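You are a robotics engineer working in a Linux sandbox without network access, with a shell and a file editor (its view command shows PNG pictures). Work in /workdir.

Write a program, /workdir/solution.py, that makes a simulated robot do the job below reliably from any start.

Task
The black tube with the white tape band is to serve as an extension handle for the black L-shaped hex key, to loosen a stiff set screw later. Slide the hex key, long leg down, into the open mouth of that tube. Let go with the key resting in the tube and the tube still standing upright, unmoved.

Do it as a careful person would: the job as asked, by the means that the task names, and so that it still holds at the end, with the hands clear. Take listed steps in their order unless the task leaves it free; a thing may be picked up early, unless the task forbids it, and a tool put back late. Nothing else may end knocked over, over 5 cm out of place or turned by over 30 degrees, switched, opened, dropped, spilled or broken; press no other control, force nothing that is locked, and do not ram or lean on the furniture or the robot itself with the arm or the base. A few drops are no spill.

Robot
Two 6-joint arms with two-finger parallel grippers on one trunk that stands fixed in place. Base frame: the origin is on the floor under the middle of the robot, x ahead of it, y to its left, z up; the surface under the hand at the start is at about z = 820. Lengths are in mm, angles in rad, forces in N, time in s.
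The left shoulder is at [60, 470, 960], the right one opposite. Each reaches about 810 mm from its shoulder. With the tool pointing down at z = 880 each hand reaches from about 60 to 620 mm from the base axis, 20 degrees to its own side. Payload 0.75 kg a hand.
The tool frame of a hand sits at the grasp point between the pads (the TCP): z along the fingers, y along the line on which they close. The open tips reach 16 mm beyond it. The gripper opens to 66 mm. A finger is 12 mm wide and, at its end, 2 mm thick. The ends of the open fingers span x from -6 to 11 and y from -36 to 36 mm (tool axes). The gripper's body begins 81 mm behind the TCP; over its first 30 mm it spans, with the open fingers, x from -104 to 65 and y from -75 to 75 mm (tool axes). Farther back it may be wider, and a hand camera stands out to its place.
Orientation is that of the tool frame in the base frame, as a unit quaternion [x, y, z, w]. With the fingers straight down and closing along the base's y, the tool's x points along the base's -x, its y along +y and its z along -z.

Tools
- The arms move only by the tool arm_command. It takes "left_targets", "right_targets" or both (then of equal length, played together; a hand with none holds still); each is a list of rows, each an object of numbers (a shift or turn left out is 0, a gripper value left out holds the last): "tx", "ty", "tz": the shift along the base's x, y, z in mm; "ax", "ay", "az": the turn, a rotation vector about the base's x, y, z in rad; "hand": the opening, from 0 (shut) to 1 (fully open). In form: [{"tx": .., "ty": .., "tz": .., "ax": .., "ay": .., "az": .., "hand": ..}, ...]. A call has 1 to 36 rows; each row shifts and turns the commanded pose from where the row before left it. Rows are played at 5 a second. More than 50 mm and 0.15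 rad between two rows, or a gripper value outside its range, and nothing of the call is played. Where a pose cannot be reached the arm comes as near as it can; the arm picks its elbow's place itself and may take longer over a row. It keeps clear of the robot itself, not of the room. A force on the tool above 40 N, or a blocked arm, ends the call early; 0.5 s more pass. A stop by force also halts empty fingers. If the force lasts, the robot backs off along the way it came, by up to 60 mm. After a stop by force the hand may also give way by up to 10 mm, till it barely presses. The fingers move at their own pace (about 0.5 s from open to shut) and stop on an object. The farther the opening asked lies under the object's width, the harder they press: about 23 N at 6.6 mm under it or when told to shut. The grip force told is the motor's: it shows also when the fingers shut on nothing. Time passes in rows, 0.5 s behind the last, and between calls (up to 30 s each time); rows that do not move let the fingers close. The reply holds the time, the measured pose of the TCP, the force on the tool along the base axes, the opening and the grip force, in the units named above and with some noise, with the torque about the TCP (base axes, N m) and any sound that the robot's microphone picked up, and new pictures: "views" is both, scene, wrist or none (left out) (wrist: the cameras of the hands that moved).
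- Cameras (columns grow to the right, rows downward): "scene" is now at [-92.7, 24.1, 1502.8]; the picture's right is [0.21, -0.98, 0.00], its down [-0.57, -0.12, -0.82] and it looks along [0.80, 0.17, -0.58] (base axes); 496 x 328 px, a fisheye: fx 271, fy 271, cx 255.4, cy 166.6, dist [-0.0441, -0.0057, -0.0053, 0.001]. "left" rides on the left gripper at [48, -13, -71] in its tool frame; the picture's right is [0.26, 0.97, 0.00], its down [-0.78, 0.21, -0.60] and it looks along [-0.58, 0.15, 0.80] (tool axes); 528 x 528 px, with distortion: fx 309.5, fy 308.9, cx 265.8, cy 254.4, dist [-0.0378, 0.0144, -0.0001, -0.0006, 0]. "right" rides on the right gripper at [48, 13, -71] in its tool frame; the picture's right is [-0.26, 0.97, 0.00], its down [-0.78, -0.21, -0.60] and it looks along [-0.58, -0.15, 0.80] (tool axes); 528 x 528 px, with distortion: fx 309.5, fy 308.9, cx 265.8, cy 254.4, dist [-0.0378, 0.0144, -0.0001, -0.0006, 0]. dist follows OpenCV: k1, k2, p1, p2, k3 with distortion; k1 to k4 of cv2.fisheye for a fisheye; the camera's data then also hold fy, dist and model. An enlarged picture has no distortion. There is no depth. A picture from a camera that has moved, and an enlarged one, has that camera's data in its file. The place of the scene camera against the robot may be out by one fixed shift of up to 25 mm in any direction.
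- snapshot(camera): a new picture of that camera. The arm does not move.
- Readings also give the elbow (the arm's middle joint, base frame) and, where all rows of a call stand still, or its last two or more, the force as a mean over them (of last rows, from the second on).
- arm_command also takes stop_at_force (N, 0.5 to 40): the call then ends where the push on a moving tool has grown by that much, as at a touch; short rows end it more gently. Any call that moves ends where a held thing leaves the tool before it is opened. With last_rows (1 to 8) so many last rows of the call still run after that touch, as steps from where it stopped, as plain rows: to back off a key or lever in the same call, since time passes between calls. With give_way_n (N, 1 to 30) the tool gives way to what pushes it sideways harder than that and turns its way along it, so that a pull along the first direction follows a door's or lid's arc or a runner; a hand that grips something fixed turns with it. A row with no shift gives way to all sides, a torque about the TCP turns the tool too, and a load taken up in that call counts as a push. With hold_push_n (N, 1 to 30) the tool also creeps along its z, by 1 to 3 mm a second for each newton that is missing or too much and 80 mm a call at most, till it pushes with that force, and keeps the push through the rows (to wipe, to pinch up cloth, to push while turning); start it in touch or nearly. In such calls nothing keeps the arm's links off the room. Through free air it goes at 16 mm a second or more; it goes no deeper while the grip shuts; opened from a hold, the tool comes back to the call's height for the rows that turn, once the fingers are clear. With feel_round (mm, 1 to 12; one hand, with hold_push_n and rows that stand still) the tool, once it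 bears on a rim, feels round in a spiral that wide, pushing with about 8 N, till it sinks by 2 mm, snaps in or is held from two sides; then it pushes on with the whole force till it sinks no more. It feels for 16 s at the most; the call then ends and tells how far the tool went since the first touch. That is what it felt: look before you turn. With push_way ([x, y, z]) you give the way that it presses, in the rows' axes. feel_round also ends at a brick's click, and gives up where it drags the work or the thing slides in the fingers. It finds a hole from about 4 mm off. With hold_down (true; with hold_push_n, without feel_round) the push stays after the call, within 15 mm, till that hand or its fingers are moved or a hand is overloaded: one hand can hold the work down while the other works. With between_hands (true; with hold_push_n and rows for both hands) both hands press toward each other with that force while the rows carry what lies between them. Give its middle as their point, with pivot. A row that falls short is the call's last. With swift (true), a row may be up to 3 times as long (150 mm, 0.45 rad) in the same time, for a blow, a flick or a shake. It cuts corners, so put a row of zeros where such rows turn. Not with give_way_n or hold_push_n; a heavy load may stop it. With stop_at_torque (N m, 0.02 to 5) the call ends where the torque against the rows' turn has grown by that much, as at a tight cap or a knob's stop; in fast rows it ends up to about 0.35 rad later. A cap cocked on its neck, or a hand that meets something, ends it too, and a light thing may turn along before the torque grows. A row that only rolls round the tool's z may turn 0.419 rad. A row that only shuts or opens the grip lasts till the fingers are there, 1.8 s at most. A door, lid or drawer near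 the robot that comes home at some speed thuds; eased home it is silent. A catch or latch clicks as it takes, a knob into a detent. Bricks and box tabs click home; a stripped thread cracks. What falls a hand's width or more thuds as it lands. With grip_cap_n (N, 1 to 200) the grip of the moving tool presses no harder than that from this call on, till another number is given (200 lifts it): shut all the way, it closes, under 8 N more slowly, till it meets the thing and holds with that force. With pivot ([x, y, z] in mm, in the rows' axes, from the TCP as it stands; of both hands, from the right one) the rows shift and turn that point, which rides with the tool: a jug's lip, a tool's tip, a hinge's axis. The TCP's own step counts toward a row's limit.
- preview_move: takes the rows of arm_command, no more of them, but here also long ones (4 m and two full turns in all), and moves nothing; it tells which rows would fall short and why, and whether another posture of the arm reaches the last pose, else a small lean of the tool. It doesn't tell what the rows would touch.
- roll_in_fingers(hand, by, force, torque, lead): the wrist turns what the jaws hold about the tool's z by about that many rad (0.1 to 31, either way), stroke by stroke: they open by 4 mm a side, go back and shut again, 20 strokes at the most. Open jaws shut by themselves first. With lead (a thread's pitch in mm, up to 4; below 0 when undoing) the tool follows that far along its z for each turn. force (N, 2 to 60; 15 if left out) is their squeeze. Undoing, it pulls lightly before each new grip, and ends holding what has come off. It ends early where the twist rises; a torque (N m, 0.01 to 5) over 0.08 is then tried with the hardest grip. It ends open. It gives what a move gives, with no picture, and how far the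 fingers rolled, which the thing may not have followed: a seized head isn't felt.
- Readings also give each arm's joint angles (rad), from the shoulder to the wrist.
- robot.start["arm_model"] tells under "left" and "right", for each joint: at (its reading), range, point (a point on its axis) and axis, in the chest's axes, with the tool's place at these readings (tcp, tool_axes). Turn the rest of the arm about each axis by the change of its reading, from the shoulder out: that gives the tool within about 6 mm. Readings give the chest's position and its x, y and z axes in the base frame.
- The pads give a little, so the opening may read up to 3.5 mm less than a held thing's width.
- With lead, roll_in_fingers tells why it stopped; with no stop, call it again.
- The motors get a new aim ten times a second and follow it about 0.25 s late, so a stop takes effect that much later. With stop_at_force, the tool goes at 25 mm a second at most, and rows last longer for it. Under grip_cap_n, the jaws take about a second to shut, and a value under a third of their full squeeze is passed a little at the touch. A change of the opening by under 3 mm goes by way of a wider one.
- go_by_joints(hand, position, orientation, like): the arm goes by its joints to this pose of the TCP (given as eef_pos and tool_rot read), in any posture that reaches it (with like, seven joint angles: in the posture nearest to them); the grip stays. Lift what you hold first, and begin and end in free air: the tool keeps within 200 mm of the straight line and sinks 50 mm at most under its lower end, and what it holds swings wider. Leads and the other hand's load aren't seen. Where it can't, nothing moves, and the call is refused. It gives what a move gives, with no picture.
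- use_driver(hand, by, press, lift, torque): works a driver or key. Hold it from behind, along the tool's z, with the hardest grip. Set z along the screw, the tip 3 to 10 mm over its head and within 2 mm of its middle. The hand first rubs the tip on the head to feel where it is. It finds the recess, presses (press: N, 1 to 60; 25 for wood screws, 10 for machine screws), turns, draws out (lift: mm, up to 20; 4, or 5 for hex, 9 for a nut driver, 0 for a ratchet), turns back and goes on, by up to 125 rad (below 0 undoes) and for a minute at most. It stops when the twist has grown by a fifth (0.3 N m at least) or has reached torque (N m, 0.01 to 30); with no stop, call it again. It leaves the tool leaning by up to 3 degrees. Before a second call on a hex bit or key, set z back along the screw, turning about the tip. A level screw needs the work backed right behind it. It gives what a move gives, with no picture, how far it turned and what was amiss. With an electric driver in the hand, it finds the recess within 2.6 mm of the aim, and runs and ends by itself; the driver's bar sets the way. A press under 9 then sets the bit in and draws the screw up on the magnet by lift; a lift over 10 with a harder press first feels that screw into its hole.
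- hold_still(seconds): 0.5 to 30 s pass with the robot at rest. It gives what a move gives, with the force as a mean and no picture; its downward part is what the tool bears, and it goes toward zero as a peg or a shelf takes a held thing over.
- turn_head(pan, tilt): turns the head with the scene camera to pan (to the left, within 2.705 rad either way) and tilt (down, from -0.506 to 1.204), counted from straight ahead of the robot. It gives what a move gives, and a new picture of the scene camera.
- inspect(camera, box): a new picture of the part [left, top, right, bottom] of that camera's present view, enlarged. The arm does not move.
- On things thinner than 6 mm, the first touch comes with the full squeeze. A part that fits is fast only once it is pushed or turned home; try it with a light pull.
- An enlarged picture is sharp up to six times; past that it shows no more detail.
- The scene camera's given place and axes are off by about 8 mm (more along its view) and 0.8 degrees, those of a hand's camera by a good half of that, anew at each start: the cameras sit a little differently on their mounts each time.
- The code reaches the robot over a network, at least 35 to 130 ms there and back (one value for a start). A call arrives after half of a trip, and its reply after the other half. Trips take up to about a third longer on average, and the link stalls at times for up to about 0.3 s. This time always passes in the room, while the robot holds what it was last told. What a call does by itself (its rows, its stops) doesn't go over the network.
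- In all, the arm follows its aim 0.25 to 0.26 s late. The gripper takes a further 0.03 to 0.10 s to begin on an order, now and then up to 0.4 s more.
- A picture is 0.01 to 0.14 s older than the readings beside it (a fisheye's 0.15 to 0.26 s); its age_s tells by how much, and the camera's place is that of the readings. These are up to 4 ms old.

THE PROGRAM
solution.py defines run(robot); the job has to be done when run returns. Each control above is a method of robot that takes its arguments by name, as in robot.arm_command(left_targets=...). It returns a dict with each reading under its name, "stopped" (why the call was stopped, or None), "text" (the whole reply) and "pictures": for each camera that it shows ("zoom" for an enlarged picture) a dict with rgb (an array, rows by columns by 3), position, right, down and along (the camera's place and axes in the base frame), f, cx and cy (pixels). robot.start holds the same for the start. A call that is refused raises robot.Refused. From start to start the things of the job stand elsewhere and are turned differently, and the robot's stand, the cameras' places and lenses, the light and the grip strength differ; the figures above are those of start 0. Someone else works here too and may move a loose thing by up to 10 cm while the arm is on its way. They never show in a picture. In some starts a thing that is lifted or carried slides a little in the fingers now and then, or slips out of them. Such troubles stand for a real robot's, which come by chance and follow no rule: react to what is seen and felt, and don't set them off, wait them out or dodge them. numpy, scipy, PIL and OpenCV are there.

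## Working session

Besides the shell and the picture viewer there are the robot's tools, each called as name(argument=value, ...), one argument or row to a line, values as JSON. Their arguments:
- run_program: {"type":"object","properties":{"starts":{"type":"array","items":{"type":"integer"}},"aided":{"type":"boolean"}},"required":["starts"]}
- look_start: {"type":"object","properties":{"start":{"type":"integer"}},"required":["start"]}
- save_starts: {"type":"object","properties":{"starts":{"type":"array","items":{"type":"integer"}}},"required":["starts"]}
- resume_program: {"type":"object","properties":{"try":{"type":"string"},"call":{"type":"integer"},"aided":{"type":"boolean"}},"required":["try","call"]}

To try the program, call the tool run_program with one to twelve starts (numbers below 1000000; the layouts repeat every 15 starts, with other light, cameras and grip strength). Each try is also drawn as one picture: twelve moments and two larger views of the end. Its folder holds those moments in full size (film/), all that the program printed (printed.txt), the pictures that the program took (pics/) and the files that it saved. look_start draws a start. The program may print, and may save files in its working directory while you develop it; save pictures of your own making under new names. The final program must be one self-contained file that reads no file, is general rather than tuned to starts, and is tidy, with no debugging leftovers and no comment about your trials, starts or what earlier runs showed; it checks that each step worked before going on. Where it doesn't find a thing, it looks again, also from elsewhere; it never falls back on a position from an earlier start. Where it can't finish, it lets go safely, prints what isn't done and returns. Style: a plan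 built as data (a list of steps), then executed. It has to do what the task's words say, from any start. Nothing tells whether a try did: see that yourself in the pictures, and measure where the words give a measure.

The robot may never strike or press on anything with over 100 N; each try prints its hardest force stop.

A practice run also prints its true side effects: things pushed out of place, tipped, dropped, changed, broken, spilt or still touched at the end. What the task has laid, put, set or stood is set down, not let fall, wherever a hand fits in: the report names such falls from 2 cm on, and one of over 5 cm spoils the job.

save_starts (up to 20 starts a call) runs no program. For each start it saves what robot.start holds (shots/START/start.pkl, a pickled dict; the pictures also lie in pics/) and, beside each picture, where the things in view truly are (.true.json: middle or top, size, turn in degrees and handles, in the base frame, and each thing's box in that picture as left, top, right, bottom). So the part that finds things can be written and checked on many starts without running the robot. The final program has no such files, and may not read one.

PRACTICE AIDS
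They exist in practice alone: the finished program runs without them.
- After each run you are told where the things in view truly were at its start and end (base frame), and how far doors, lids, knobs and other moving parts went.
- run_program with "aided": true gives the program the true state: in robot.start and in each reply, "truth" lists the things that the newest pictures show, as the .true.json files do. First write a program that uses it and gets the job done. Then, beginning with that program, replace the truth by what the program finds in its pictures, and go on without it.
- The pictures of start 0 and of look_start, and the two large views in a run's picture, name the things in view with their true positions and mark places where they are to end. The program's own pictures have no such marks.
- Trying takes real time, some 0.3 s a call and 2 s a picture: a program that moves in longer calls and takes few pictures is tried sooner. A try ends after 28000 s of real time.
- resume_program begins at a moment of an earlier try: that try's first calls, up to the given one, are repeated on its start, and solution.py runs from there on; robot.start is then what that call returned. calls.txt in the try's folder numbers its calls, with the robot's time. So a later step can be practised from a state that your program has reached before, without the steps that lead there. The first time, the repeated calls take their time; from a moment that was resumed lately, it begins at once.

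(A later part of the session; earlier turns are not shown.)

```bash
cd /workdir && cat src/2_vision.py
```

```text
# ---------------------------------------------------------------- pictures

Outline = namedtuple("Outline", "pixels normals used")
Fit = namedtuple("Fit", "mean cov seen hits score")


class View:
    """A picture and its camera's pose (x right, y down, z ahead); hidden pixels are NaN."""

    def __init__(self, eye, picture):
        self.eye = eye
        self.camera = frame(picture["position"], [picture["right"], picture["down"], picture["along"]])
        self.focal = np.array([picture["f"], picture.get("fy", picture["f"])])
        self.centre = np.array([picture["cx"], picture["cy"]])
        self.dist = picture.get("dist")
        self.fisheye = picture.get("model") == "fisheye"
        self.grey = cv2.GaussianBlur(picture["rgb"].astype(np.float32).mean(2), (0, 0), 0.7)

    def at(self, camera):
        view = copy.copy(self)
        view.camera = camera
        return view

    def within(self, thing):
        """The same view in the frame of a thing with the given pose."""
        return self.at(inv(thing) @ self.camera)

    def without(self, *bodies):
        """The same view with convex bodies, each given by points, hidden."""
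        mask = np.zeros(self.grey.shape, np.uint8)
        for body in bodies:
            ahead = body[(body - self.camera[:3, 3]) @ self.camera[:3, 2] > 10]
            if len(ahead):
                cv2.fillConvexPoly(mask, cv2.convexHull(self.project(ahead).round().astype(np.int32)), 1)
        view = copy.copy(self)
        view.grey = np.where(cv2.dilate(mask, np.ones((5, 5), np.uint8)), np.nan, self.grey)
        return view

    def project(self, points):
        local = (points - self.camera[:3, 3]) @ self.camera[:3, :3]
        xy, k = local[..., :2] / np.maximum(local[..., 2:], 1.0), self.dist
        r2 = (xy ** 2).sum(-1, keepdims=True) + 1e-12
        if k is not None and self.fisheye:
            t = np.arctan(np.sqrt(r2))
            xy = xy * t * np.polyval([*k[::-1], 1], t ** 2) / np.sqrt(r2)
        elif k is not None:
            r2 = np.minimum(r2, 2)
            radial = 1 + k[0] * r2 + k[1] * r2 ** 2 + k[4] * r2 ** 3
            xy = xy * (radial + 2 * k[2] * xy[..., 1:] + 2 * k[3] * xy[..., :1]) + r2 * [k[3], k[2]]
        return xy * self.focal + self.centre

    def sample(self, pixels):
        return map_coordinates(self.grey, [pixels[..., 1], pixels[..., 0]], order=1, cval=np.nan)

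    def shade(self, points):
        """Logarithm of the brightness at these points in space."""
        return np.log(self.sample(self.project(points)) + 10)


def mean_seen(values, least=1, axis=0):
    """Mean of the values that are not NaN, filled up with zeros to the least count."""
    return np.nansum(values, axis) / np.maximum(np.isfinite(values).sum(axis), least)


def edge_along(view, points, ahead, dark):
    """Outline through the points, heading for those ahead, with the dark side given."""
    pixels = view.project(points)
    normals = unit(view.project(ahead) - pixels)[:, ::-1] * [1, -1]
    normals *= np.sign(((pixels - view.project(dark)) * normals).sum(1, keepdims=True))
    return Outline(pixels, normals, np.ones(len(pixels), bool))


def joined(outlines):
    return Outline(*map(np.concatenate, zip(*outlines)))


def edge_offsets(view, outline, reach):
    """How far along each normal the picture steps from dark to light, and by how much."""
    span = np.arange(-reach - 2, reach + 2.01, 0.5)
    profile = view.sample(outline.pixels[:, None] + span[:, None] * outline.normals[:, None])
    slope = np.nan_to_num(2 * gaussian_filter1d(profile, 1.2, axis=1, order=1, truncate=3))
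    before, here, after, span = slope[:, 3:-5], slope[:, 4:-4], slope[:, 5:-3], span[4:-4]
    peaks = here * ((here >= before) & (here >= after))
    best = np.arange(len(peaks)), np.argmax(peaks * (1 - 0.4 * (span / reach) ** 2), 1)
    curve = np.minimum(before[best] - 2 * here[best] + after[best], -1e-6)
    return span[best[1]] + 0.25 * ((before[best] - after[best]) / curve).clip(-1, 1), peaks[best]


def rough_fit(view, outline, moves):
    """Random search for the mix of moves, in standard deviations, that parts dark from light best."""
    def ranked(tries, gap):
        pixels = outline.pixels + np.tensordot(tries, moves, 1)
        light, dark = (np.log(view.sample(pixels + side * outline.normals) + 10) for side in (gap, -gap))
        worth = np.nansum(((light - dark) / 0.5).clip(-0.3, 1) * outline.used, 1) - 0.7 * (tries ** 2).sum(1)
        return tries[np.argsort(-worth)]

    rng = np.random.default_rng(0)
    inside = np.isfinite(view.sample(outline.pixels))
    slopes = (moves * outline.normals).sum(2) * inside
    spread = slopes @ slopes.T / max(inside.sum(), 1)
    tries = rng.normal(0, 1.2, (int(np.clip(20 * np.trace(spread), 30, 2000)), 6))
    for gap in (5.0, 3.5, 2.5)[2 * (np.trace(spread) < 20):]:
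        best = np.vstack([np.zeros(6), ranked(tries, gap)[:11]])
        steps = rng.multivariate_normal(np.zeros(6), inv(4 * np.eye(6) + spread / (gap - 1) ** 2), 180)
        tries = np.vstack([best, best.repeat(15, 0) + steps])
    return ranked(tries, 2.0)[0]


def fit_outline(outline_of, view_of, cov):
    """The change of pose, of the given covariance, with which the outline in view_of(change) lies on edges."""
    root = np.linalg.cholesky(cov)

    def linearised(x):
        view = view_of(root @ x)
        outline = outline_of(view)
        moved = np.array([outline_of(view_of(root @ (x + step))).pixels for step in 1e-3 * np.eye(6)])
        return view, outline, (moved - outline.pixels) / 1e-3

    x = rough_fit(*linearised(np.zeros(6)))
    for reach in (5, 3, 2):
        view, outline, moves = linearised(x)
        offsets, strength = edge_offsets(view, outline, reach)
        seen = outline.used & np.isfinite(sum(view.sample(outline.pixels + gap * outline.normals) for gap in (3, -3)))
        found = seen & (strength > 3)
        slopes, misfit = (moves * outline.normals).sum(2).T, offsets
        for round_ in range(8):
            scale = max(0.6, reach / (2 + round_))
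            weights = 0.5 * found / (1 + (misfit / scale) ** 2) ** 2 / scale ** 2
            inverse = inv(slopes.T @ (slopes * weights[:, None]) + np.eye(6))
            step = inverse @ (slopes.T @ (weights * offsets) - x)
            misfit = offsets - slopes @ step
        x = x + step
    return Fit(root @ x, root @ inverse @ root.T, seen.sum(), (found & (np.abs(misfit) < 1.2)).sum(),
               found @ np.exp(-misfit ** 2 / 1.5) - x @ x / 2)


def convincing(fit, least_hits, least_share=0.6):
    return fit.hits >= max(least_hits, least_share * fit.seen)


# ---------------------------------------------------------------- shapes
# Key frame: origin where the legs' axes meet, x to the long leg's tip, y to the short leg's end.
# Tube frame: origin in the middle of its foot, z up.

def ring(radius, height, angles):
    radius, height, angles = np.broadcast_arrays(radius, height, angles)
    return np.stack([radius * np.cos(angles), radius * np.sin(angles), height], -1)


def key_spine():
    """Points along the key's axis, and the heading from tip to end at each."""
    long, short = np.linspace(LONG_LEG - 3, BEND, 28), np.linspace(BEND, SHORT_LEG - 2, 12)
    bend = np.radians([15, 30, 45, 60, 75])
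    points = np.vstack([np.outer(long, X), BEND * (X + Y) - ring(BEND, 0, np.pi / 2 - bend), np.outer(short, Y)])
    return points, ring(1, 0, np.pi - np.r_[0 * long, bend, 0 * short + np.pi / 2])


KEY_SPINE, KEY_HEADING = key_spine()
KEY_SECTION = ring(2.8, 0, np.arange(6) * np.pi / 3)[:, :2]
KEY_LEGS = [grid([-3, LONG_LEG], [-3, 3], [-3, 3]), grid([-3, 3], [-3, SHORT_LEG], [-3, 3])]
AROUND = np.arange(16) * np.pi / 8
TUBE_BODY = np.vstack([ring(*grid([TUBE_RADIUS], np.linspace(0, NECK_START, 4), AROUND).T),
                       ring(NECK_RADIUS, TUBE_HEIGHT, AROUND)])
HAND_PARTS = [
    grid(np.linspace(-36, 36, 5), np.linspace(-75, 75, 9), [-81, -112]),          # finger rail
    grid(np.linspace(-118, -45, 5), np.linspace(-28, 28, 4), [-95, -125, -160]),  # housing
    grid([36, 52, 68], np.linspace(-28, 28, 4), [-60, -95]),                      # camera
    ring(*grid([50], [-140, -170, -200, -230], AROUND).T),                        # wrist
]
FOREARM = ring(*grid([45], [150, 200, 250, 300], AROUND[::2]).T)


def finger_body(opening, side, length):
    """Corners of the sections through a finger, from its tip back over this length."""
    back, edge, outer = grid(np.linspace(0, length, 7), [-1, 1], [0, 1]).T
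    taper = 0.26 * back
    return FINGERTIP + np.c_[edge * (5 + taper), side * (opening / 2 + outer * (1.5 + taper)), -back]


def finger_outline(view, opening):
    inner, outer, far = np.array([8.0, 0, 16.5]), np.array([8.0, 1.46, 16.5]), np.array([-2.1, 0.05, 16.75])
    edges = [(inner, far, 0.1, 0.9, [0, 1, -1]), (far, far + [-7.9, 1.5, -30], 0.05, 0.8, [1, 0.3, 0]),
             (outer, outer + [5.14, 5.29, -20], 0.1, 1.0, [-1, 0, 0])]
    parts = []
    for side, (a, b, first, last, inward) in product((-1, 1), edges):
        points, mirror = a + np.outer(np.linspace(first, last, 14), b - a) + Y * opening / 2, [1, side, 1]
        parts.append(edge_along(view, *(mirror * (points + d) for d in (0, 0.01 * (b - a), inward))))
    return joined(parts)


def key_outline(view):
    spine = np.vstack([KEY_SPINE, LONG_LEG * X, SHORT_LEG * Y])
    heading = np.vstack([KEY_HEADING, X, Y])
    across = np.stack([np.cross(Z, heading), 0 * heading + Z], 1)
    corners, middles = view.project(spine[:, None] + KEY_SECTION @ across), view.project(spine)
    onward = unit(view.project(spine + heading) - middles)
    parts, count = [], len(KEY_SPINE)
    for side in (1, -1):
        normals = side * onward[:count, ::-1] * [1, -1]
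        outermost = np.argmax((corners[:count] * normals[:, None]).sum(2), 1)
        parts.append(Outline(corners[np.arange(count), outermost], normals, np.ones(count, bool)))
    for end in (-2, -1):
        sides = np.roll(corners[end], 1, 0) - corners[end]
        normals = unit(sides)[:, ::-1] * [1, -1]
        normals *= np.sign(((corners[end] - middles[end]) * normals).sum(1, keepdims=True))
        parts += [Outline(corners[end] + share * sides, normals, normals @ onward[end] > 0.6)
                  for share in (0.25, 0.5, 0.75)]
    return joined(parts)


def tube_outline(view):
    eye = view.camera[:3, 3]
    facing, parts = np.arctan2(eye[1], eye[0]), []
    heights = np.r_[np.linspace(12, BAND[0] - 5, 16), np.linspace(136, TUBE_HEIGHT - 2, 8)]
    radii = np.where(heights < BAND[0], TUBE_RADIUS, NECK_RADIUS)
    for side in (1, -1):
        points = ring(radii, heights, facing + side * np.arccos((radii / norm(eye[:2])).clip(0, 1)))
        parts.append(edge_along(view, points, points + Z, points * Z))
    near = facing + np.radians(np.linspace(-62, 62, 12))
    top = facing + np.radians(np.linspace(-78, 78, 16)) + np.pi * (eye[2] > TUBE_HEIGHT)
    for radius, height, angles, dark in [(NECK_RADIUS, TUBE_HEIGHT, top, -Z), (17.5, 0.5, near, Z),
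                                         (16.8, BAND[0], near, -Z), (16.8, BAND[1], near, Z)]:
        points = ring(radius, height, angles)
        parts.append(edge_along(view, points, ring(radius, height, angles + 0.02), points + dark))
    return joined(parts)


# ---------------------------------------------------------------- finding things

def fit_mount(view, opening):
    """The fit of the fingers in a hand camera's picture, and that camera's true pose in the tool frame."""
    def trial(ahead):
        def view_of(change):
            return view.at(view.camera @ pose(change[:3] + ahead * Z, change[3:]))

        fit = fit_outline(lambda seen: finger_outline(seen, opening), view_of,
                          np.diag([3.5, 3.5, 4, 0.005, 0.005, 0.005]) ** 2)
        return fit, view_of(fit.mean).camera

    return max(map(trial, (0, -8, 8, -16, 16)), key=lambda result: result[0].score)


def key_guesses(view, centre, half, cell=1.5):
    """Likely poses of a key lying within a square on the bench: thin dark lines that form an L."""
    def ahead(image, x, y):
        return np.roll(image, (-round(y / cell), -round(x / cell)), (0, 1))

    def smear(image, x, y):
        return cv2.blur(image, (int(x / cell) | 1, int(y / cell) | 1))

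    count = int(1.2 * half / cell)
    ticks = np.arange(-count, count + 1) * cell
    middle = np.r_[centre[:2], BENCH + KEY_RADIUS]
    flat = view.shade(middle + grid(ticks, ticks, [0])).reshape(len(ticks), -1).T.astype(np.float32)
    bright = np.percentile(np.nan_to_num(flat), 90)
    guesses = []
    for degrees in range(0, 180, 3):
        turned = cv2.getRotationMatrix2D((count, count), degrees, 1)
        image = cv2.warpAffine(flat, turned, flat.shape, borderValue=np.nan)
        sides = [np.minimum(ahead(image, *gap), ahead(image, *-gap)) for gap in 7 * np.eye(2)[::-1]]
        lines = [((side - image) / 0.6).clip(0, 1) * ((side - bright + 0.6) / 0.2).clip(0, 1) for side in sides]
        long, short = (smear(np.nan_to_num(line, nan=0.3), *size) for line, size in zip(lines, [(80, 1), (1, 22)]))
        on_x, on_y = (smear(np.nan_to_num(line), *size) for line, size in zip(lines, [(8, 1), (1, 8)]))
        for x, y in product((1, -1), repeat=2):
            score = (ahead(long, 50 * x, 0) * (0.4 + 0.6 * ahead(short, 0, 20 * y))
                     - 0.15 * (ahead(on_x, 103 * x, 0) + ahead(on_x, -11 * x, 0))
                     - 0.1 * (ahead(on_y, 0, 43 * y) + ahead(on_y, 0, -11 * y)))
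            _, best, _, (column, row) = cv2.minMaxLoc(score)
            guesses.append((best, pose(middle, Z * np.radians(degrees))
                            @ frame([ticks[column], ticks[row], 0], np.diag([x, y, x * y]))))
    return [guess for score, guess in sorted(guesses, key=lambda pair: -pair[0])[:3] if score > 0.35]


def tube_guesses(view, centre, half, cell=3.0):
    """Likely poses of the tube within a square: a dark upright with a white band."""
    ticks = np.arange(-half, half + 1, cell)
    feet = grid(ticks, ticks, [0]) + np.r_[centre[:2], BENCH]
    near = unit((view.camera[:3, 3] - feet) * [1, 1, 0])
    aside = np.cross(Z, near)

    def shades(heights, spots):
        return view.shade(np.array([feet + z * Z + a * near + b * aside for z in heights for a, b in spots]))

    face = [(16, 0), (11, 12), (11, -12)]
    band = shades([94, 101, 107], face)
    dark = np.vstack([shades([15, 40, 65, 86, 115], face), shades([135, 148], [(14, 0), (9, 10), (9, -10)])])
    beside = np.vstack([shades([10, 40, 70, 117, 145], [(0, 22), (0, -22)]), shades([-10], [(17, 0)]),
                        shades([TUBE_HEIGHT + 5], [(-16, 0)])])
    white, black = mean_seen(band), mean_seen(dark)
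    score = (0.3 * mean_seen(((band - black) / 0.9).clip(-1, 1), len(band))
             + 0.4 * mean_seen(((white - dark) / 0.9).clip(-1, 1), 12)
             + 0.3 * mean_seen(((beside - black) / 0.7).clip(-1, 1), 5))
    guesses = []
    while len(guesses) < 3 and score.max() > 0.6:
        foot = feet[np.argmax(score)]
        guesses.append(pose(foot))
        score[norm(feet - foot, axis=1) < 15] = 0
    return guesses
```

```bash
cd /workdir && cat src/3_arm.py src/4_plan.py
```

```text
# ---------------------------------------------------------------- arms and belief

class Arm:
    """One arm, with estimates of its joints' errors, sag and friction."""

    SAG = np.array([0, -22, -6, 0, 3, 0]) * 1e-3
    FRICTION = np.array([2.5, 17, 6, 2, 3, 3]) * 1e-3
    JITTER = np.array([2, 2, 2.5, 4, 3, 5]) * 1e-3

    def __init__(self, robot, hand):
        self.robot, self.hand = robot, hand
        self.chain = Chain(robot.start, hand)
        self.read(robot.start)
        self.told, self.anchored = self.chain.tool(self.q), False
        self.forget_lag()
        self.offset, self.last_seen = np.zeros(6), self.q
        self.mount, self.mount_hits = None, 50
        self.view(robot.start["pictures"][hand])

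    def read(self, reply):
        self.q = np.array(reply[self.hand + "_joint angles"])[Chain.JOINTS]
        self.opening = reply[self.hand + "_width"]

    @property
    def posture(self):
        return self.q + self.offset

    @property
    def tool(self):
        return self.chain.tool(self.posture)

    @property
    def holds_key(self):
        return 2.5 < self.opening < 7

    def view(self, picture):
        """A picture of the hand's camera as a view in the tool frame, the fingers hidden."""
        view = View(self.hand, picture).within(self.chain.tool(self.q))
        if self.opening > FULL_OPENING - 5 or self.mount is None and not self.holds_key:
            fit, mount = fit_mount(view, self.opening)
            if convincing(fit, self.mount_hits + 1, 0.75):
                self.mount, self.mount_hits = mount, fit.hits
        if self.mount is not None:
            view = view.at(self.mount)
        return view.without(*(finger_body(self.opening, side, 55) for side in (1, -1)))

    def bodies(self):
        """The convex parts of forearm and hand, as points in the base frame."""
        forearm, tool = self.chain.frames(self.posture)
        fingers = [finger_body(self.opening, side, 90) for side in (1, -1)]
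        return [place(forearm, FOREARM)] + [place(tool, part) for part in HAND_PARTS + fingers]

    def command(self, poses, opening=None, **options):
        """Plays the poses as rows; raises Setback if the robot stops short."""
        rows, hand = [], {} if opening is None else {"hand": opening / FULL_OPENING}
        for goal in poses:
            for step in between(self.told, goal, 48.0, 0.145):
                change = np.r_[difference(self.told, step)].tolist()
                rows.append(dict(zip(("tx", "ty", "tz", "ax", "ay", "az"), change), **hand))
                self.told = step
        for first in range(0, len(rows), 36):
            reply = self.robot.arm_command(**{self.hand + "_targets": rows[first:first + 36]}, **options)
            self.read(reply)
            if reply["stopped"]:
                self.told, self.anchored = self.chain.tool(self.q), False
                raise Setback(reply["stopped"])

    def anchor(self):
        """Gives the robot its present aim as an absolute pose, so that no error of the rows remains."""
        self.forget_lag()
        aim = self.chain.tool(self.q + self.lag[:, 0])
        self.read(self.robot.go_by_joints(
            hand=self.hand, position=aim[:3, 3].tolist(), like=np.insert(self.q, 2, 0).tolist(),
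            orientation=Rotation.from_matrix(aim[:3, :3]).as_quat().tolist()))
        self.told, self.anchored = aim, True

    def follow(self, postures, learn=True):
        """Runs through the postures, leading each joint by its sag and its friction."""
        path = np.vstack([self.q, postures - self.offset])
        ways = np.sign(np.diff(path, axis=0)) * (np.ptp(path, axis=0) > 1.2e-3)
        leads = self.lag[:, 0] + ways * self.lag[:, 1]
        aims = np.vstack([path[0] + leads[0], path[1:] + leads])
        self.command(self.chain.tool(aims))
        if learn:
            self.learn_lag(aims[-1] - self.q, self.q - path[0], ways[-1])

    def forget_lag(self):
        self.lag = np.c_[self.SAG, self.FRICTION]
        self.lag_cov = np.array([np.diag([friction / 2, friction / 3]) ** 2 for friction in self.FRICTION])

    def learn_lag(self, lead, travel, way):
        """Kalman update of each joint's sag and friction from the lead that it came to rest with."""
        drift = self.FRICTION * min(0.03 + 0.5 * norm(travel), 0.4)
        for j in range(6):
            cov = self.lag_cov[j] + np.diag([drift[j], drift[j] / 2]) ** 2
            slid = np.sign(travel[j]) if 2.5e-3 < abs(travel[j]) < 0.02 else way[j]
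            if slid:
                model = np.array([1.0, slid])
                gain = cov @ model / (model @ cov @ model + self.JITTER[j] ** 2)
                self.lag[j] += gain * (lead[j] - model @ self.lag[j])
                cov = cov - np.outer(gain, model @ cov)
            self.lag_cov[j] = cov
        self.lag[:, 1] = self.lag[:, 1].clip(0.2 * self.FRICTION, 3 * self.FRICTION)

    def glide(self, *goals, step=10.0, learn=True):
        """Goes straight from one tool pose to the next."""
        path = np.vstack([self.chain.line(a, b, step) for a, b in zip((self.tool, *goals), goals)])
        if self.chain.slack(path) < min(self.chain.slack(self.posture), 0) - 0.08:
            raise Setback("the arm cannot follow the way")
        self.follow(path, learn)

    def settle(self, goal, within=1.5, tries=4):
        for _ in range(tries):
            if norm(difference(self.tool, goal)[0]) < within:
                return
            self.glide(goal)

    def touch_down(self, goal):
        """Goes down till the bench stops the hand; returns how far above the goal that was."""
        height = np.inf
        for depth in (2.5, 4.5, 6.5, 8.5, 10.5):
            self.glide(pose(-depth * Z) @ goal, step=4.0, learn=False)
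            before, height = height, self.tool[2, 3] - goal[2, 3]
            if height + depth > 2 and (height < 0.5 or before - height < 0.5):
                return height
        raise Setback("the bench is not where it was seen")

    def ease(self, press=0.0):
        """Takes the strain out of the joints, but for a slight downward press."""
        self.command([pose(-press * Z) @ self.chain.tool(self.q + self.lag[:, 0])])

    def grip(self, opening):
        self.command([self.told] * 2, opening)


class Belief:
    """One Kalman filter over the errors of the joints, of the head camera and of the things' poses.

    Its parts are the joint offsets of each arm, the correction of the head camera's frame, the
    poses of the tube and of the key, and the hold: the key's pose in the holder's tool frame.
    Changes give a new belief.
    """

    PARTS = ["left", "right", "head", "tube", "key", "hold"]
    OUTLINES = {"tube": tube_outline, "key": key_outline, "hold": key_outline}
    JOINT_SPREAD = [0.02, 0.015, 0.015, 0.04, 0.03, 0.05]
    HEAD_SPREAD = [15, 15, 15, 0.014, 0.014, 0.014]
    PICTURE_SPREAD = [0.3, 0.3, 0.3, 0.003, 0.003, 0.003]

    def __init__(self, arms, head_position):
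        self.arms, self.holder = {arm.hand: arm for arm in arms}, None
        self.pivots = {"head": head_position, "hold": PINCH}
        self.values = {"left": np.zeros(6), "right": np.zeros(6), "head": np.eye(4)}
        self.cov = np.diag(np.r_[self.JOINT_SPREAD, self.JOINT_SPREAD, self.HEAD_SPREAD, np.zeros(18)]) ** 2

    def index(self, part):
        return 6 * self.PARTS.index(part) + np.arange(6)

    def changed(self, **changes):
        belief = copy.copy(self)
        vars(belief).update(changes)
        return belief

    def loosened(self, part, spread):
        cov = self.cov.copy()
        cov[self.index(part), self.index(part)] += np.square(spread)
        return self.changed(cov=cov)

    def forgetting(self, *parts):
        kept = np.repeat([part not in parts for part in self.PARTS], 6)
        return self.changed(cov=self.cov * np.outer(kept, kept),
                            values={part: value for part, value in self.values.items() if part not in parts})

    def placing(self, part, value, spread):
        belief = self.forgetting(part).loosened(part, spread)
        return belief.changed(values={**belief.values, part: value})

    def value(self, part, errors):
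        value, change = self.values[part], errors[..., self.index(part)]
        if part in self.arms:
            return value + change
        return nudged(value, change, self.pivots.get(part, value[:3, 3]))

    def where(self, part, errors=np.zeros(36)):
        """The pose in the base frame of a tool, of the head camera's frame or of a thing."""
        value = self.value(part, errors)
        if part in self.arms:
            return self.arms[part].chain.tool(self.arms[part].q + value)
        return self.where(self.holder, errors) @ value if part == "hold" else value

    def uncluttered(self, view, thing):
        """The view in the base frame, with whatever may cover the thing hidden."""
        bodies = [body for arm in self.arms.values() for body in arm.bodies()] if view.eye == "head" else []
        if thing != "tube" and "tube" in self.values:
            bodies.append(place(self.values["tube"], TUBE_BODY))
        if thing == "tube" and "hold" in self.values:
            bodies += [place(self.where("hold"), leg) for leg in KEY_LEGS]
        return view.at(self.where(view.eye) @ view.camera).without(*bodies)

    def seeing(self, view, thing):
        """The belief after fitting the thing's outline in a view, and that fit."""
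        errors = 1e-5 * np.eye(37, 36, -1)
        relative = inv(self.where(view.eye, errors)) @ self.where(thing, errors)
        changes = inv(relative[0]) @ relative[1:]
        slopes = np.c_[changes[:, :3, 3], changes[:, [2, 0, 1], [1, 2, 0]]].T / 1e-5
        view = self.uncluttered(view, thing).within(self.where(thing))
        range_error = np.r_[0.01 * view.camera[:3, 3], 0, 0, 0]
        prior = slopes @ self.cov @ slopes.T + np.diag(self.PICTURE_SPREAD) ** 2 + np.outer(range_error, range_error)
        fit = fit_outline(self.OUTLINES[thing], lambda x: view.within(pose(x[:3], x[3:])), prior)
        gain = self.cov @ slopes.T @ inv(prior)
        belief = self.changed(values={part: self.value(part, gain @ fit.mean) for part in self.values},
                              cov=self.cov - gain @ (prior - fit.cov) @ gain.T)
        dbg('see', view, thing, fit)
        return belief, fit


# ---------------------------------------------------------------- planning

Grasp = namedtuple("Grasp", "arm hold final")
Station = namedtuple("Station", "height back aside", defaults=(0.0, 0.0))

WORK_AREA = np.array([[310, -280], [520, 370]])
FURNITURE = np.array([
    [[590, 230, 0], [700, 405, 2000]],     # post behind the bench
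    [[690, -900, 0], [1500, 900, 2000]],   # machine
    [[470, -900, 0], [700, -370, 1200]],   # fixtures on the right
    [[250, 560, 0], [700, 900, 960]],      # fixtures on the left
    [[-500, -600, 0], [110, 600, 960]],    # the robot's trunk
    [[-500, -150, 0], [40, 150, 2000]],    # its head
])
HAND_BODY = np.vstack(HAND_PARTS)
OPENING_TO_GRASP, OPENING_TO_RELEASE, CARRY_HEIGHT = 18.0, 28.0, 35.0
SIGHTINGS = [Station(35, 70, 47), Station(60, 90, 30), Station(20, 60, 60)]
ABOVE_MOUTH, ON_RIM = Station(LONG_LEG + 14), Station(2.5)
DESCENT = [Station(66), Station(24)]


def parking(arm):
    return pose([260, -450 * arm.chain.side, 1070], np.pi * Y)


def raised(matrix, height):
    return pose(height * Z) @ matrix


def backed(tool, distance):
    return tool @ pose(-np.multiply.outer(distance, Z))


def hold_for(key, spot, along, lean=0.0):
    """The lying key's pose in the tool frame when taken at a spot, the tool's x along the given way."""
    along = unit(key[:3, :3] @ along * [1, 1, 0])
    under, lowest = place(key, spot[None])[0] - KEY_RADIUS * Z, FINGERTIP - 5 * np.sign(lean) * X
    return inv(frame(under, [along, np.cross(along, Z), -Z]) @ spin(Y, lean) @ pose(-lowest)) @ key


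def end_hold(key):
    """The hold by the short leg's end, which leaves the rest of that leg free to lie on the rim."""
    return hold_for(key, (SHORT_LEG - 4) * Y, -Y)


def hanging(tube, heading, height=0.0):
    """The key's pose with the long leg down the tube's axis and the short leg this high over the rim."""
    short = ring(1, 0, heading)
    return frame(tube[:3, 3] + (TUBE_HEIGHT + KEY_RADIUS + height) * Z, [-Z, short, np.cross(short, Z)])


def tool_at(station, tube, heading, hold):
    """The tool's pose that hangs the held key at a station near the tube's mouth."""
    away = pose([0, -station.aside, -station.back * np.sign(hold[2, 2])])
    return hanging(tube, heading, station.height) @ away @ inv(hold)


class Planner:
    """Chooses grasps and ways that keep the hand off the tube and the furniture."""

    def __init__(self, arms, tube, head_position):
        self.arms, self.tube, self.head_position = arms, tube, head_position

    def tube_gap(self, points):
        if self.tube is None:
            return points[..., 2] - BENCH - TUBE_HEIGHT
        local = points - self.tube[:3, 3]
        out, up = norm(local[..., :2], axis=-1), local[..., 2]
        return np.minimum(*(np.hypot((out - radius).clip(0), (up - height).clip(0))
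                            for radius, height in [(NECK_RADIUS, TUBE_HEIGHT), (TUBE_RADIUS + 1, NECK_START)]))

    def clearance(self, arm, postures, opening, hold=None, fingers_touch=False):
        """For each posture, the least gap between the arm, with what it holds, and the surroundings."""
        forearm, tool = arm.chain.frames(np.nan_to_num(postures))
        tips = [finger_body(opening, side, 90) for side in (1, -1)]
        tips += [] if hold is None else [place(hold, np.vstack([KEY_SPINE[::3], LONG_LEG * X]))]
        body = np.concatenate([place(tool, HAND_BODY), place(forearm, FOREARM)], -2)
        points = np.concatenate([body, place(tool, np.vstack(tips))], -2)
        idle = parking(self.arms[arm is self.arms[0]])[:3, 3] + [[-300, -80, -20], [110, 80, 400]]
        gaps = [self.tube_gap(points), (body if fingers_touch else points)[..., 2] - BENCH]
        gaps += [norm(points - points.clip(*box), axis=-1) for box in [*FURNITURE, idle]]
        return np.min([gap.min(-1) for gap in gaps], 0)

    def route(self, arm, goal, hold=None, margin=30.0):
        """Postures from where the arm is to a tool pose, by the shortest clear way found."""
        start, end = arm.posture, arm.chain.solve(goal)
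        if arm.chain.slack(end) < 0:
            raise Setback("a pose is out of reach")
        ends = np.array([arm.tool[:3, 3], goal[:3, 3]])
        gaps = self.clearance(arm, [start, end], arm.opening, hold)
        rng = np.random.default_rng(0)
        for spread in np.linspace(0, 170, 120):
            via = ends[0] + np.sort(rng.uniform(-0.2, 1.2, (2, 1)), 0).clip(0, 1) * (ends[1] - ends[0])
            via += spread * (rng.normal(0, 0.5, (2, 3)) + 0.7 * Z)
            if hold is not None:
                bounds = np.vstack([WORK_AREA, ends[:, :2]])
                via[:, :2] = via[:, :2].clip(bounds.min(0), bounds.max(0))
            path = arm.chain.sweep(start, end, via)
            travelled = norm(arm.chain.tool(path)[:, None, :3, 3] - ends, axis=-1)
            needed = np.minimum(margin, (gaps - 3 + 0.2 * travelled).min(1))
            if (arm.chain.slack(path) > min(arm.chain.slack(start), 0) - 0.02
                    and np.abs(np.diff(path, axis=0)).max() < 0.35
                    and (self.clearance(arm, path, arm.opening, hold) > needed).all()):
                return path
        raise Setback("no clear way was found")

    def sight_gap(self, tool):
        """How far the hand's body keeps from the head's lines of sight to the mouth and the key above it."""
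        lines = unit(self.tube[:3, 3] + np.outer(TUBE_HEIGHT + np.arange(0, 110, 20), Z) - self.head_position)
        return norm(np.cross(place(tool, HAND_BODY)[:, None] - self.head_position, lines), axis=-1).min()

    def entry(self, arm, hold, sighting=SIGHTINGS[0], spare=0.07):
        """The short leg's heading with which this arm best lowers the key into the tube, or None."""
        stations = [sighting, sighting._replace(height=ABOVE_MOUTH.height), ABOVE_MOUTH, ON_RIM]
        from_head = unit((self.tube[:3, 3] - self.head_position)[:2])
        costs = {}
        for heading in np.arange(0, 2 * np.pi, 0.12):
            tools = [tool_at(station, self.tube, heading, hold) for station in stations]
            postures = arm.chain.solve(np.array(tools + [backed(tools[-1], 60)]))
            slack, swing = arm.chain.slack(postures), np.ptp(postures, axis=0)
            if slack < spare or swing.max() > 1.5:
                continue
            gaps = self.clearance(arm, postures, OPENING_TO_RELEASE)
            if gaps[3] > 3 and np.delete(gaps, 3).min() > 25:
                side_view = abs(ring(1, 0, heading)[:2] @ from_head)
                outside = norm(tools[0][:2, 3] - tools[0][:2, 3].clip(*WORK_AREA))
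                costs[heading] = (outside / 150 + 0.4 * swing.sum() + 0.05 * norm(postures[0] - arm.posture)
                                  - 3 * min(slack, 0.3) - min(np.delete(gaps, 3).min(), 50) / 100
                                  - 1.5 * min(side_view, 0.8) - min(self.sight_gap(tools[2]), 30) / 30)
        return min(costs, key=costs.get, default=None)

    def finishers(self, hold):
        return [arm for arm in self.arms if self.entry(arm, hold, spare=0.1) is not None]

    def grasp_margin(self, arm, tools):
        """For each tool pose on the bench, by how many mm it and the way down are clear and within reach."""
        postures = arm.chain.solve(backed(tools.reshape(-1, 1, 4, 4), np.array([0, 30, 60])))
        margins = np.where(np.ptp(postures, axis=1).max(1) < 1, 250 * arm.chain.slack(postures, (1, 2)), -1)
        near = margins > 0
        if near.any():
            gaps = self.clearance(arm, postures[near], OPENING_TO_GRASP, fingers_touch=True)
            margins[near] = np.minimum(margins[near], gaps.min(1))
        return margins.reshape(tools.shape[:-2])

    def grasp(self, key, busy):
        """The end hold if an arm can take it, else a hold by which to shift the key first."""
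        hold = end_hold(key)
        finishers = self.finishers(hold)
        if not finishers:
            raise Setback("no arm reaches the tube's mouth")
        margins = {arm: self.grasp_margin(arm, key @ inv(hold)) + 6 * (arm is busy) for arm in finishers}
        if max(margins.values()) > 24:
            return Grasp(max(margins, key=margins.get), hold, True)
        spots = [(s * X, X) for s in (16, 32, 48, 64, 80)] + [(s * Y, Y) for s in (20, 28)]
        options = []
        for arm, (spot, along), side, lean in product(self.arms, spots, (1, -1), (0, 0.25, -0.25, 0.5, -0.5)):
            hold = hold_for(key, spot, side * along, lean)
            margin = self.grasp_margin(arm, key @ inv(hold))
            if margin > 8:
                worth = min(margin, 45) - 25 * abs(lean) - 0.1 * norm(spot - 35 * X) + 6 * (arm is busy)
                options.append((worth, Grasp(arm, hold, False)))
        for _, grasp in sorted(options, key=lambda option: -option[0])[:12]:
            if self.resting_places(grasp.arm, key @ inv(grasp.hold), grasp.hold, finishers):
                return grasp
        raise Setback("the key cannot be taken where it lies")

    def resting_places(self, arm, tool, hold, finishers):
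        """Poses in which the arm can lay the held key, nearest first; any finishers given can take it there."""
        spots = grid(*(np.arange(low + 40, high - 39, 40) for low, high in WORK_AREA.T), [BENCH + KEY_RADIUS])
        flat = spin(X, np.pi * (hold[2, 2] > 0)) @ pose([-40, -10, 0])
        keys = (pose(spots)[:, None] @ spin(Z, np.arange(16) * np.pi / 8) @ flat).reshape(-1, 4, 4)
        keys = keys[(self.tube_gap(place(keys, KEY_SPINE)).min(1) > 70) & (self.grasp_margin(arm, keys @ inv(hold)) > 25)]
        if finishers and len(keys):
            keys = keys[np.max([self.grasp_margin(other, keys @ inv(end_hold(flat))) for other in finishers], 0) > 42]
        if not len(keys):
            return []
        travel = np.abs(arm.chain.solve(keys @ inv(hold)) - arm.chain.solve(tool)) @ [5, 4, 3, 1, 2, 1]
        return list(keys[np.argsort(travel)])
```

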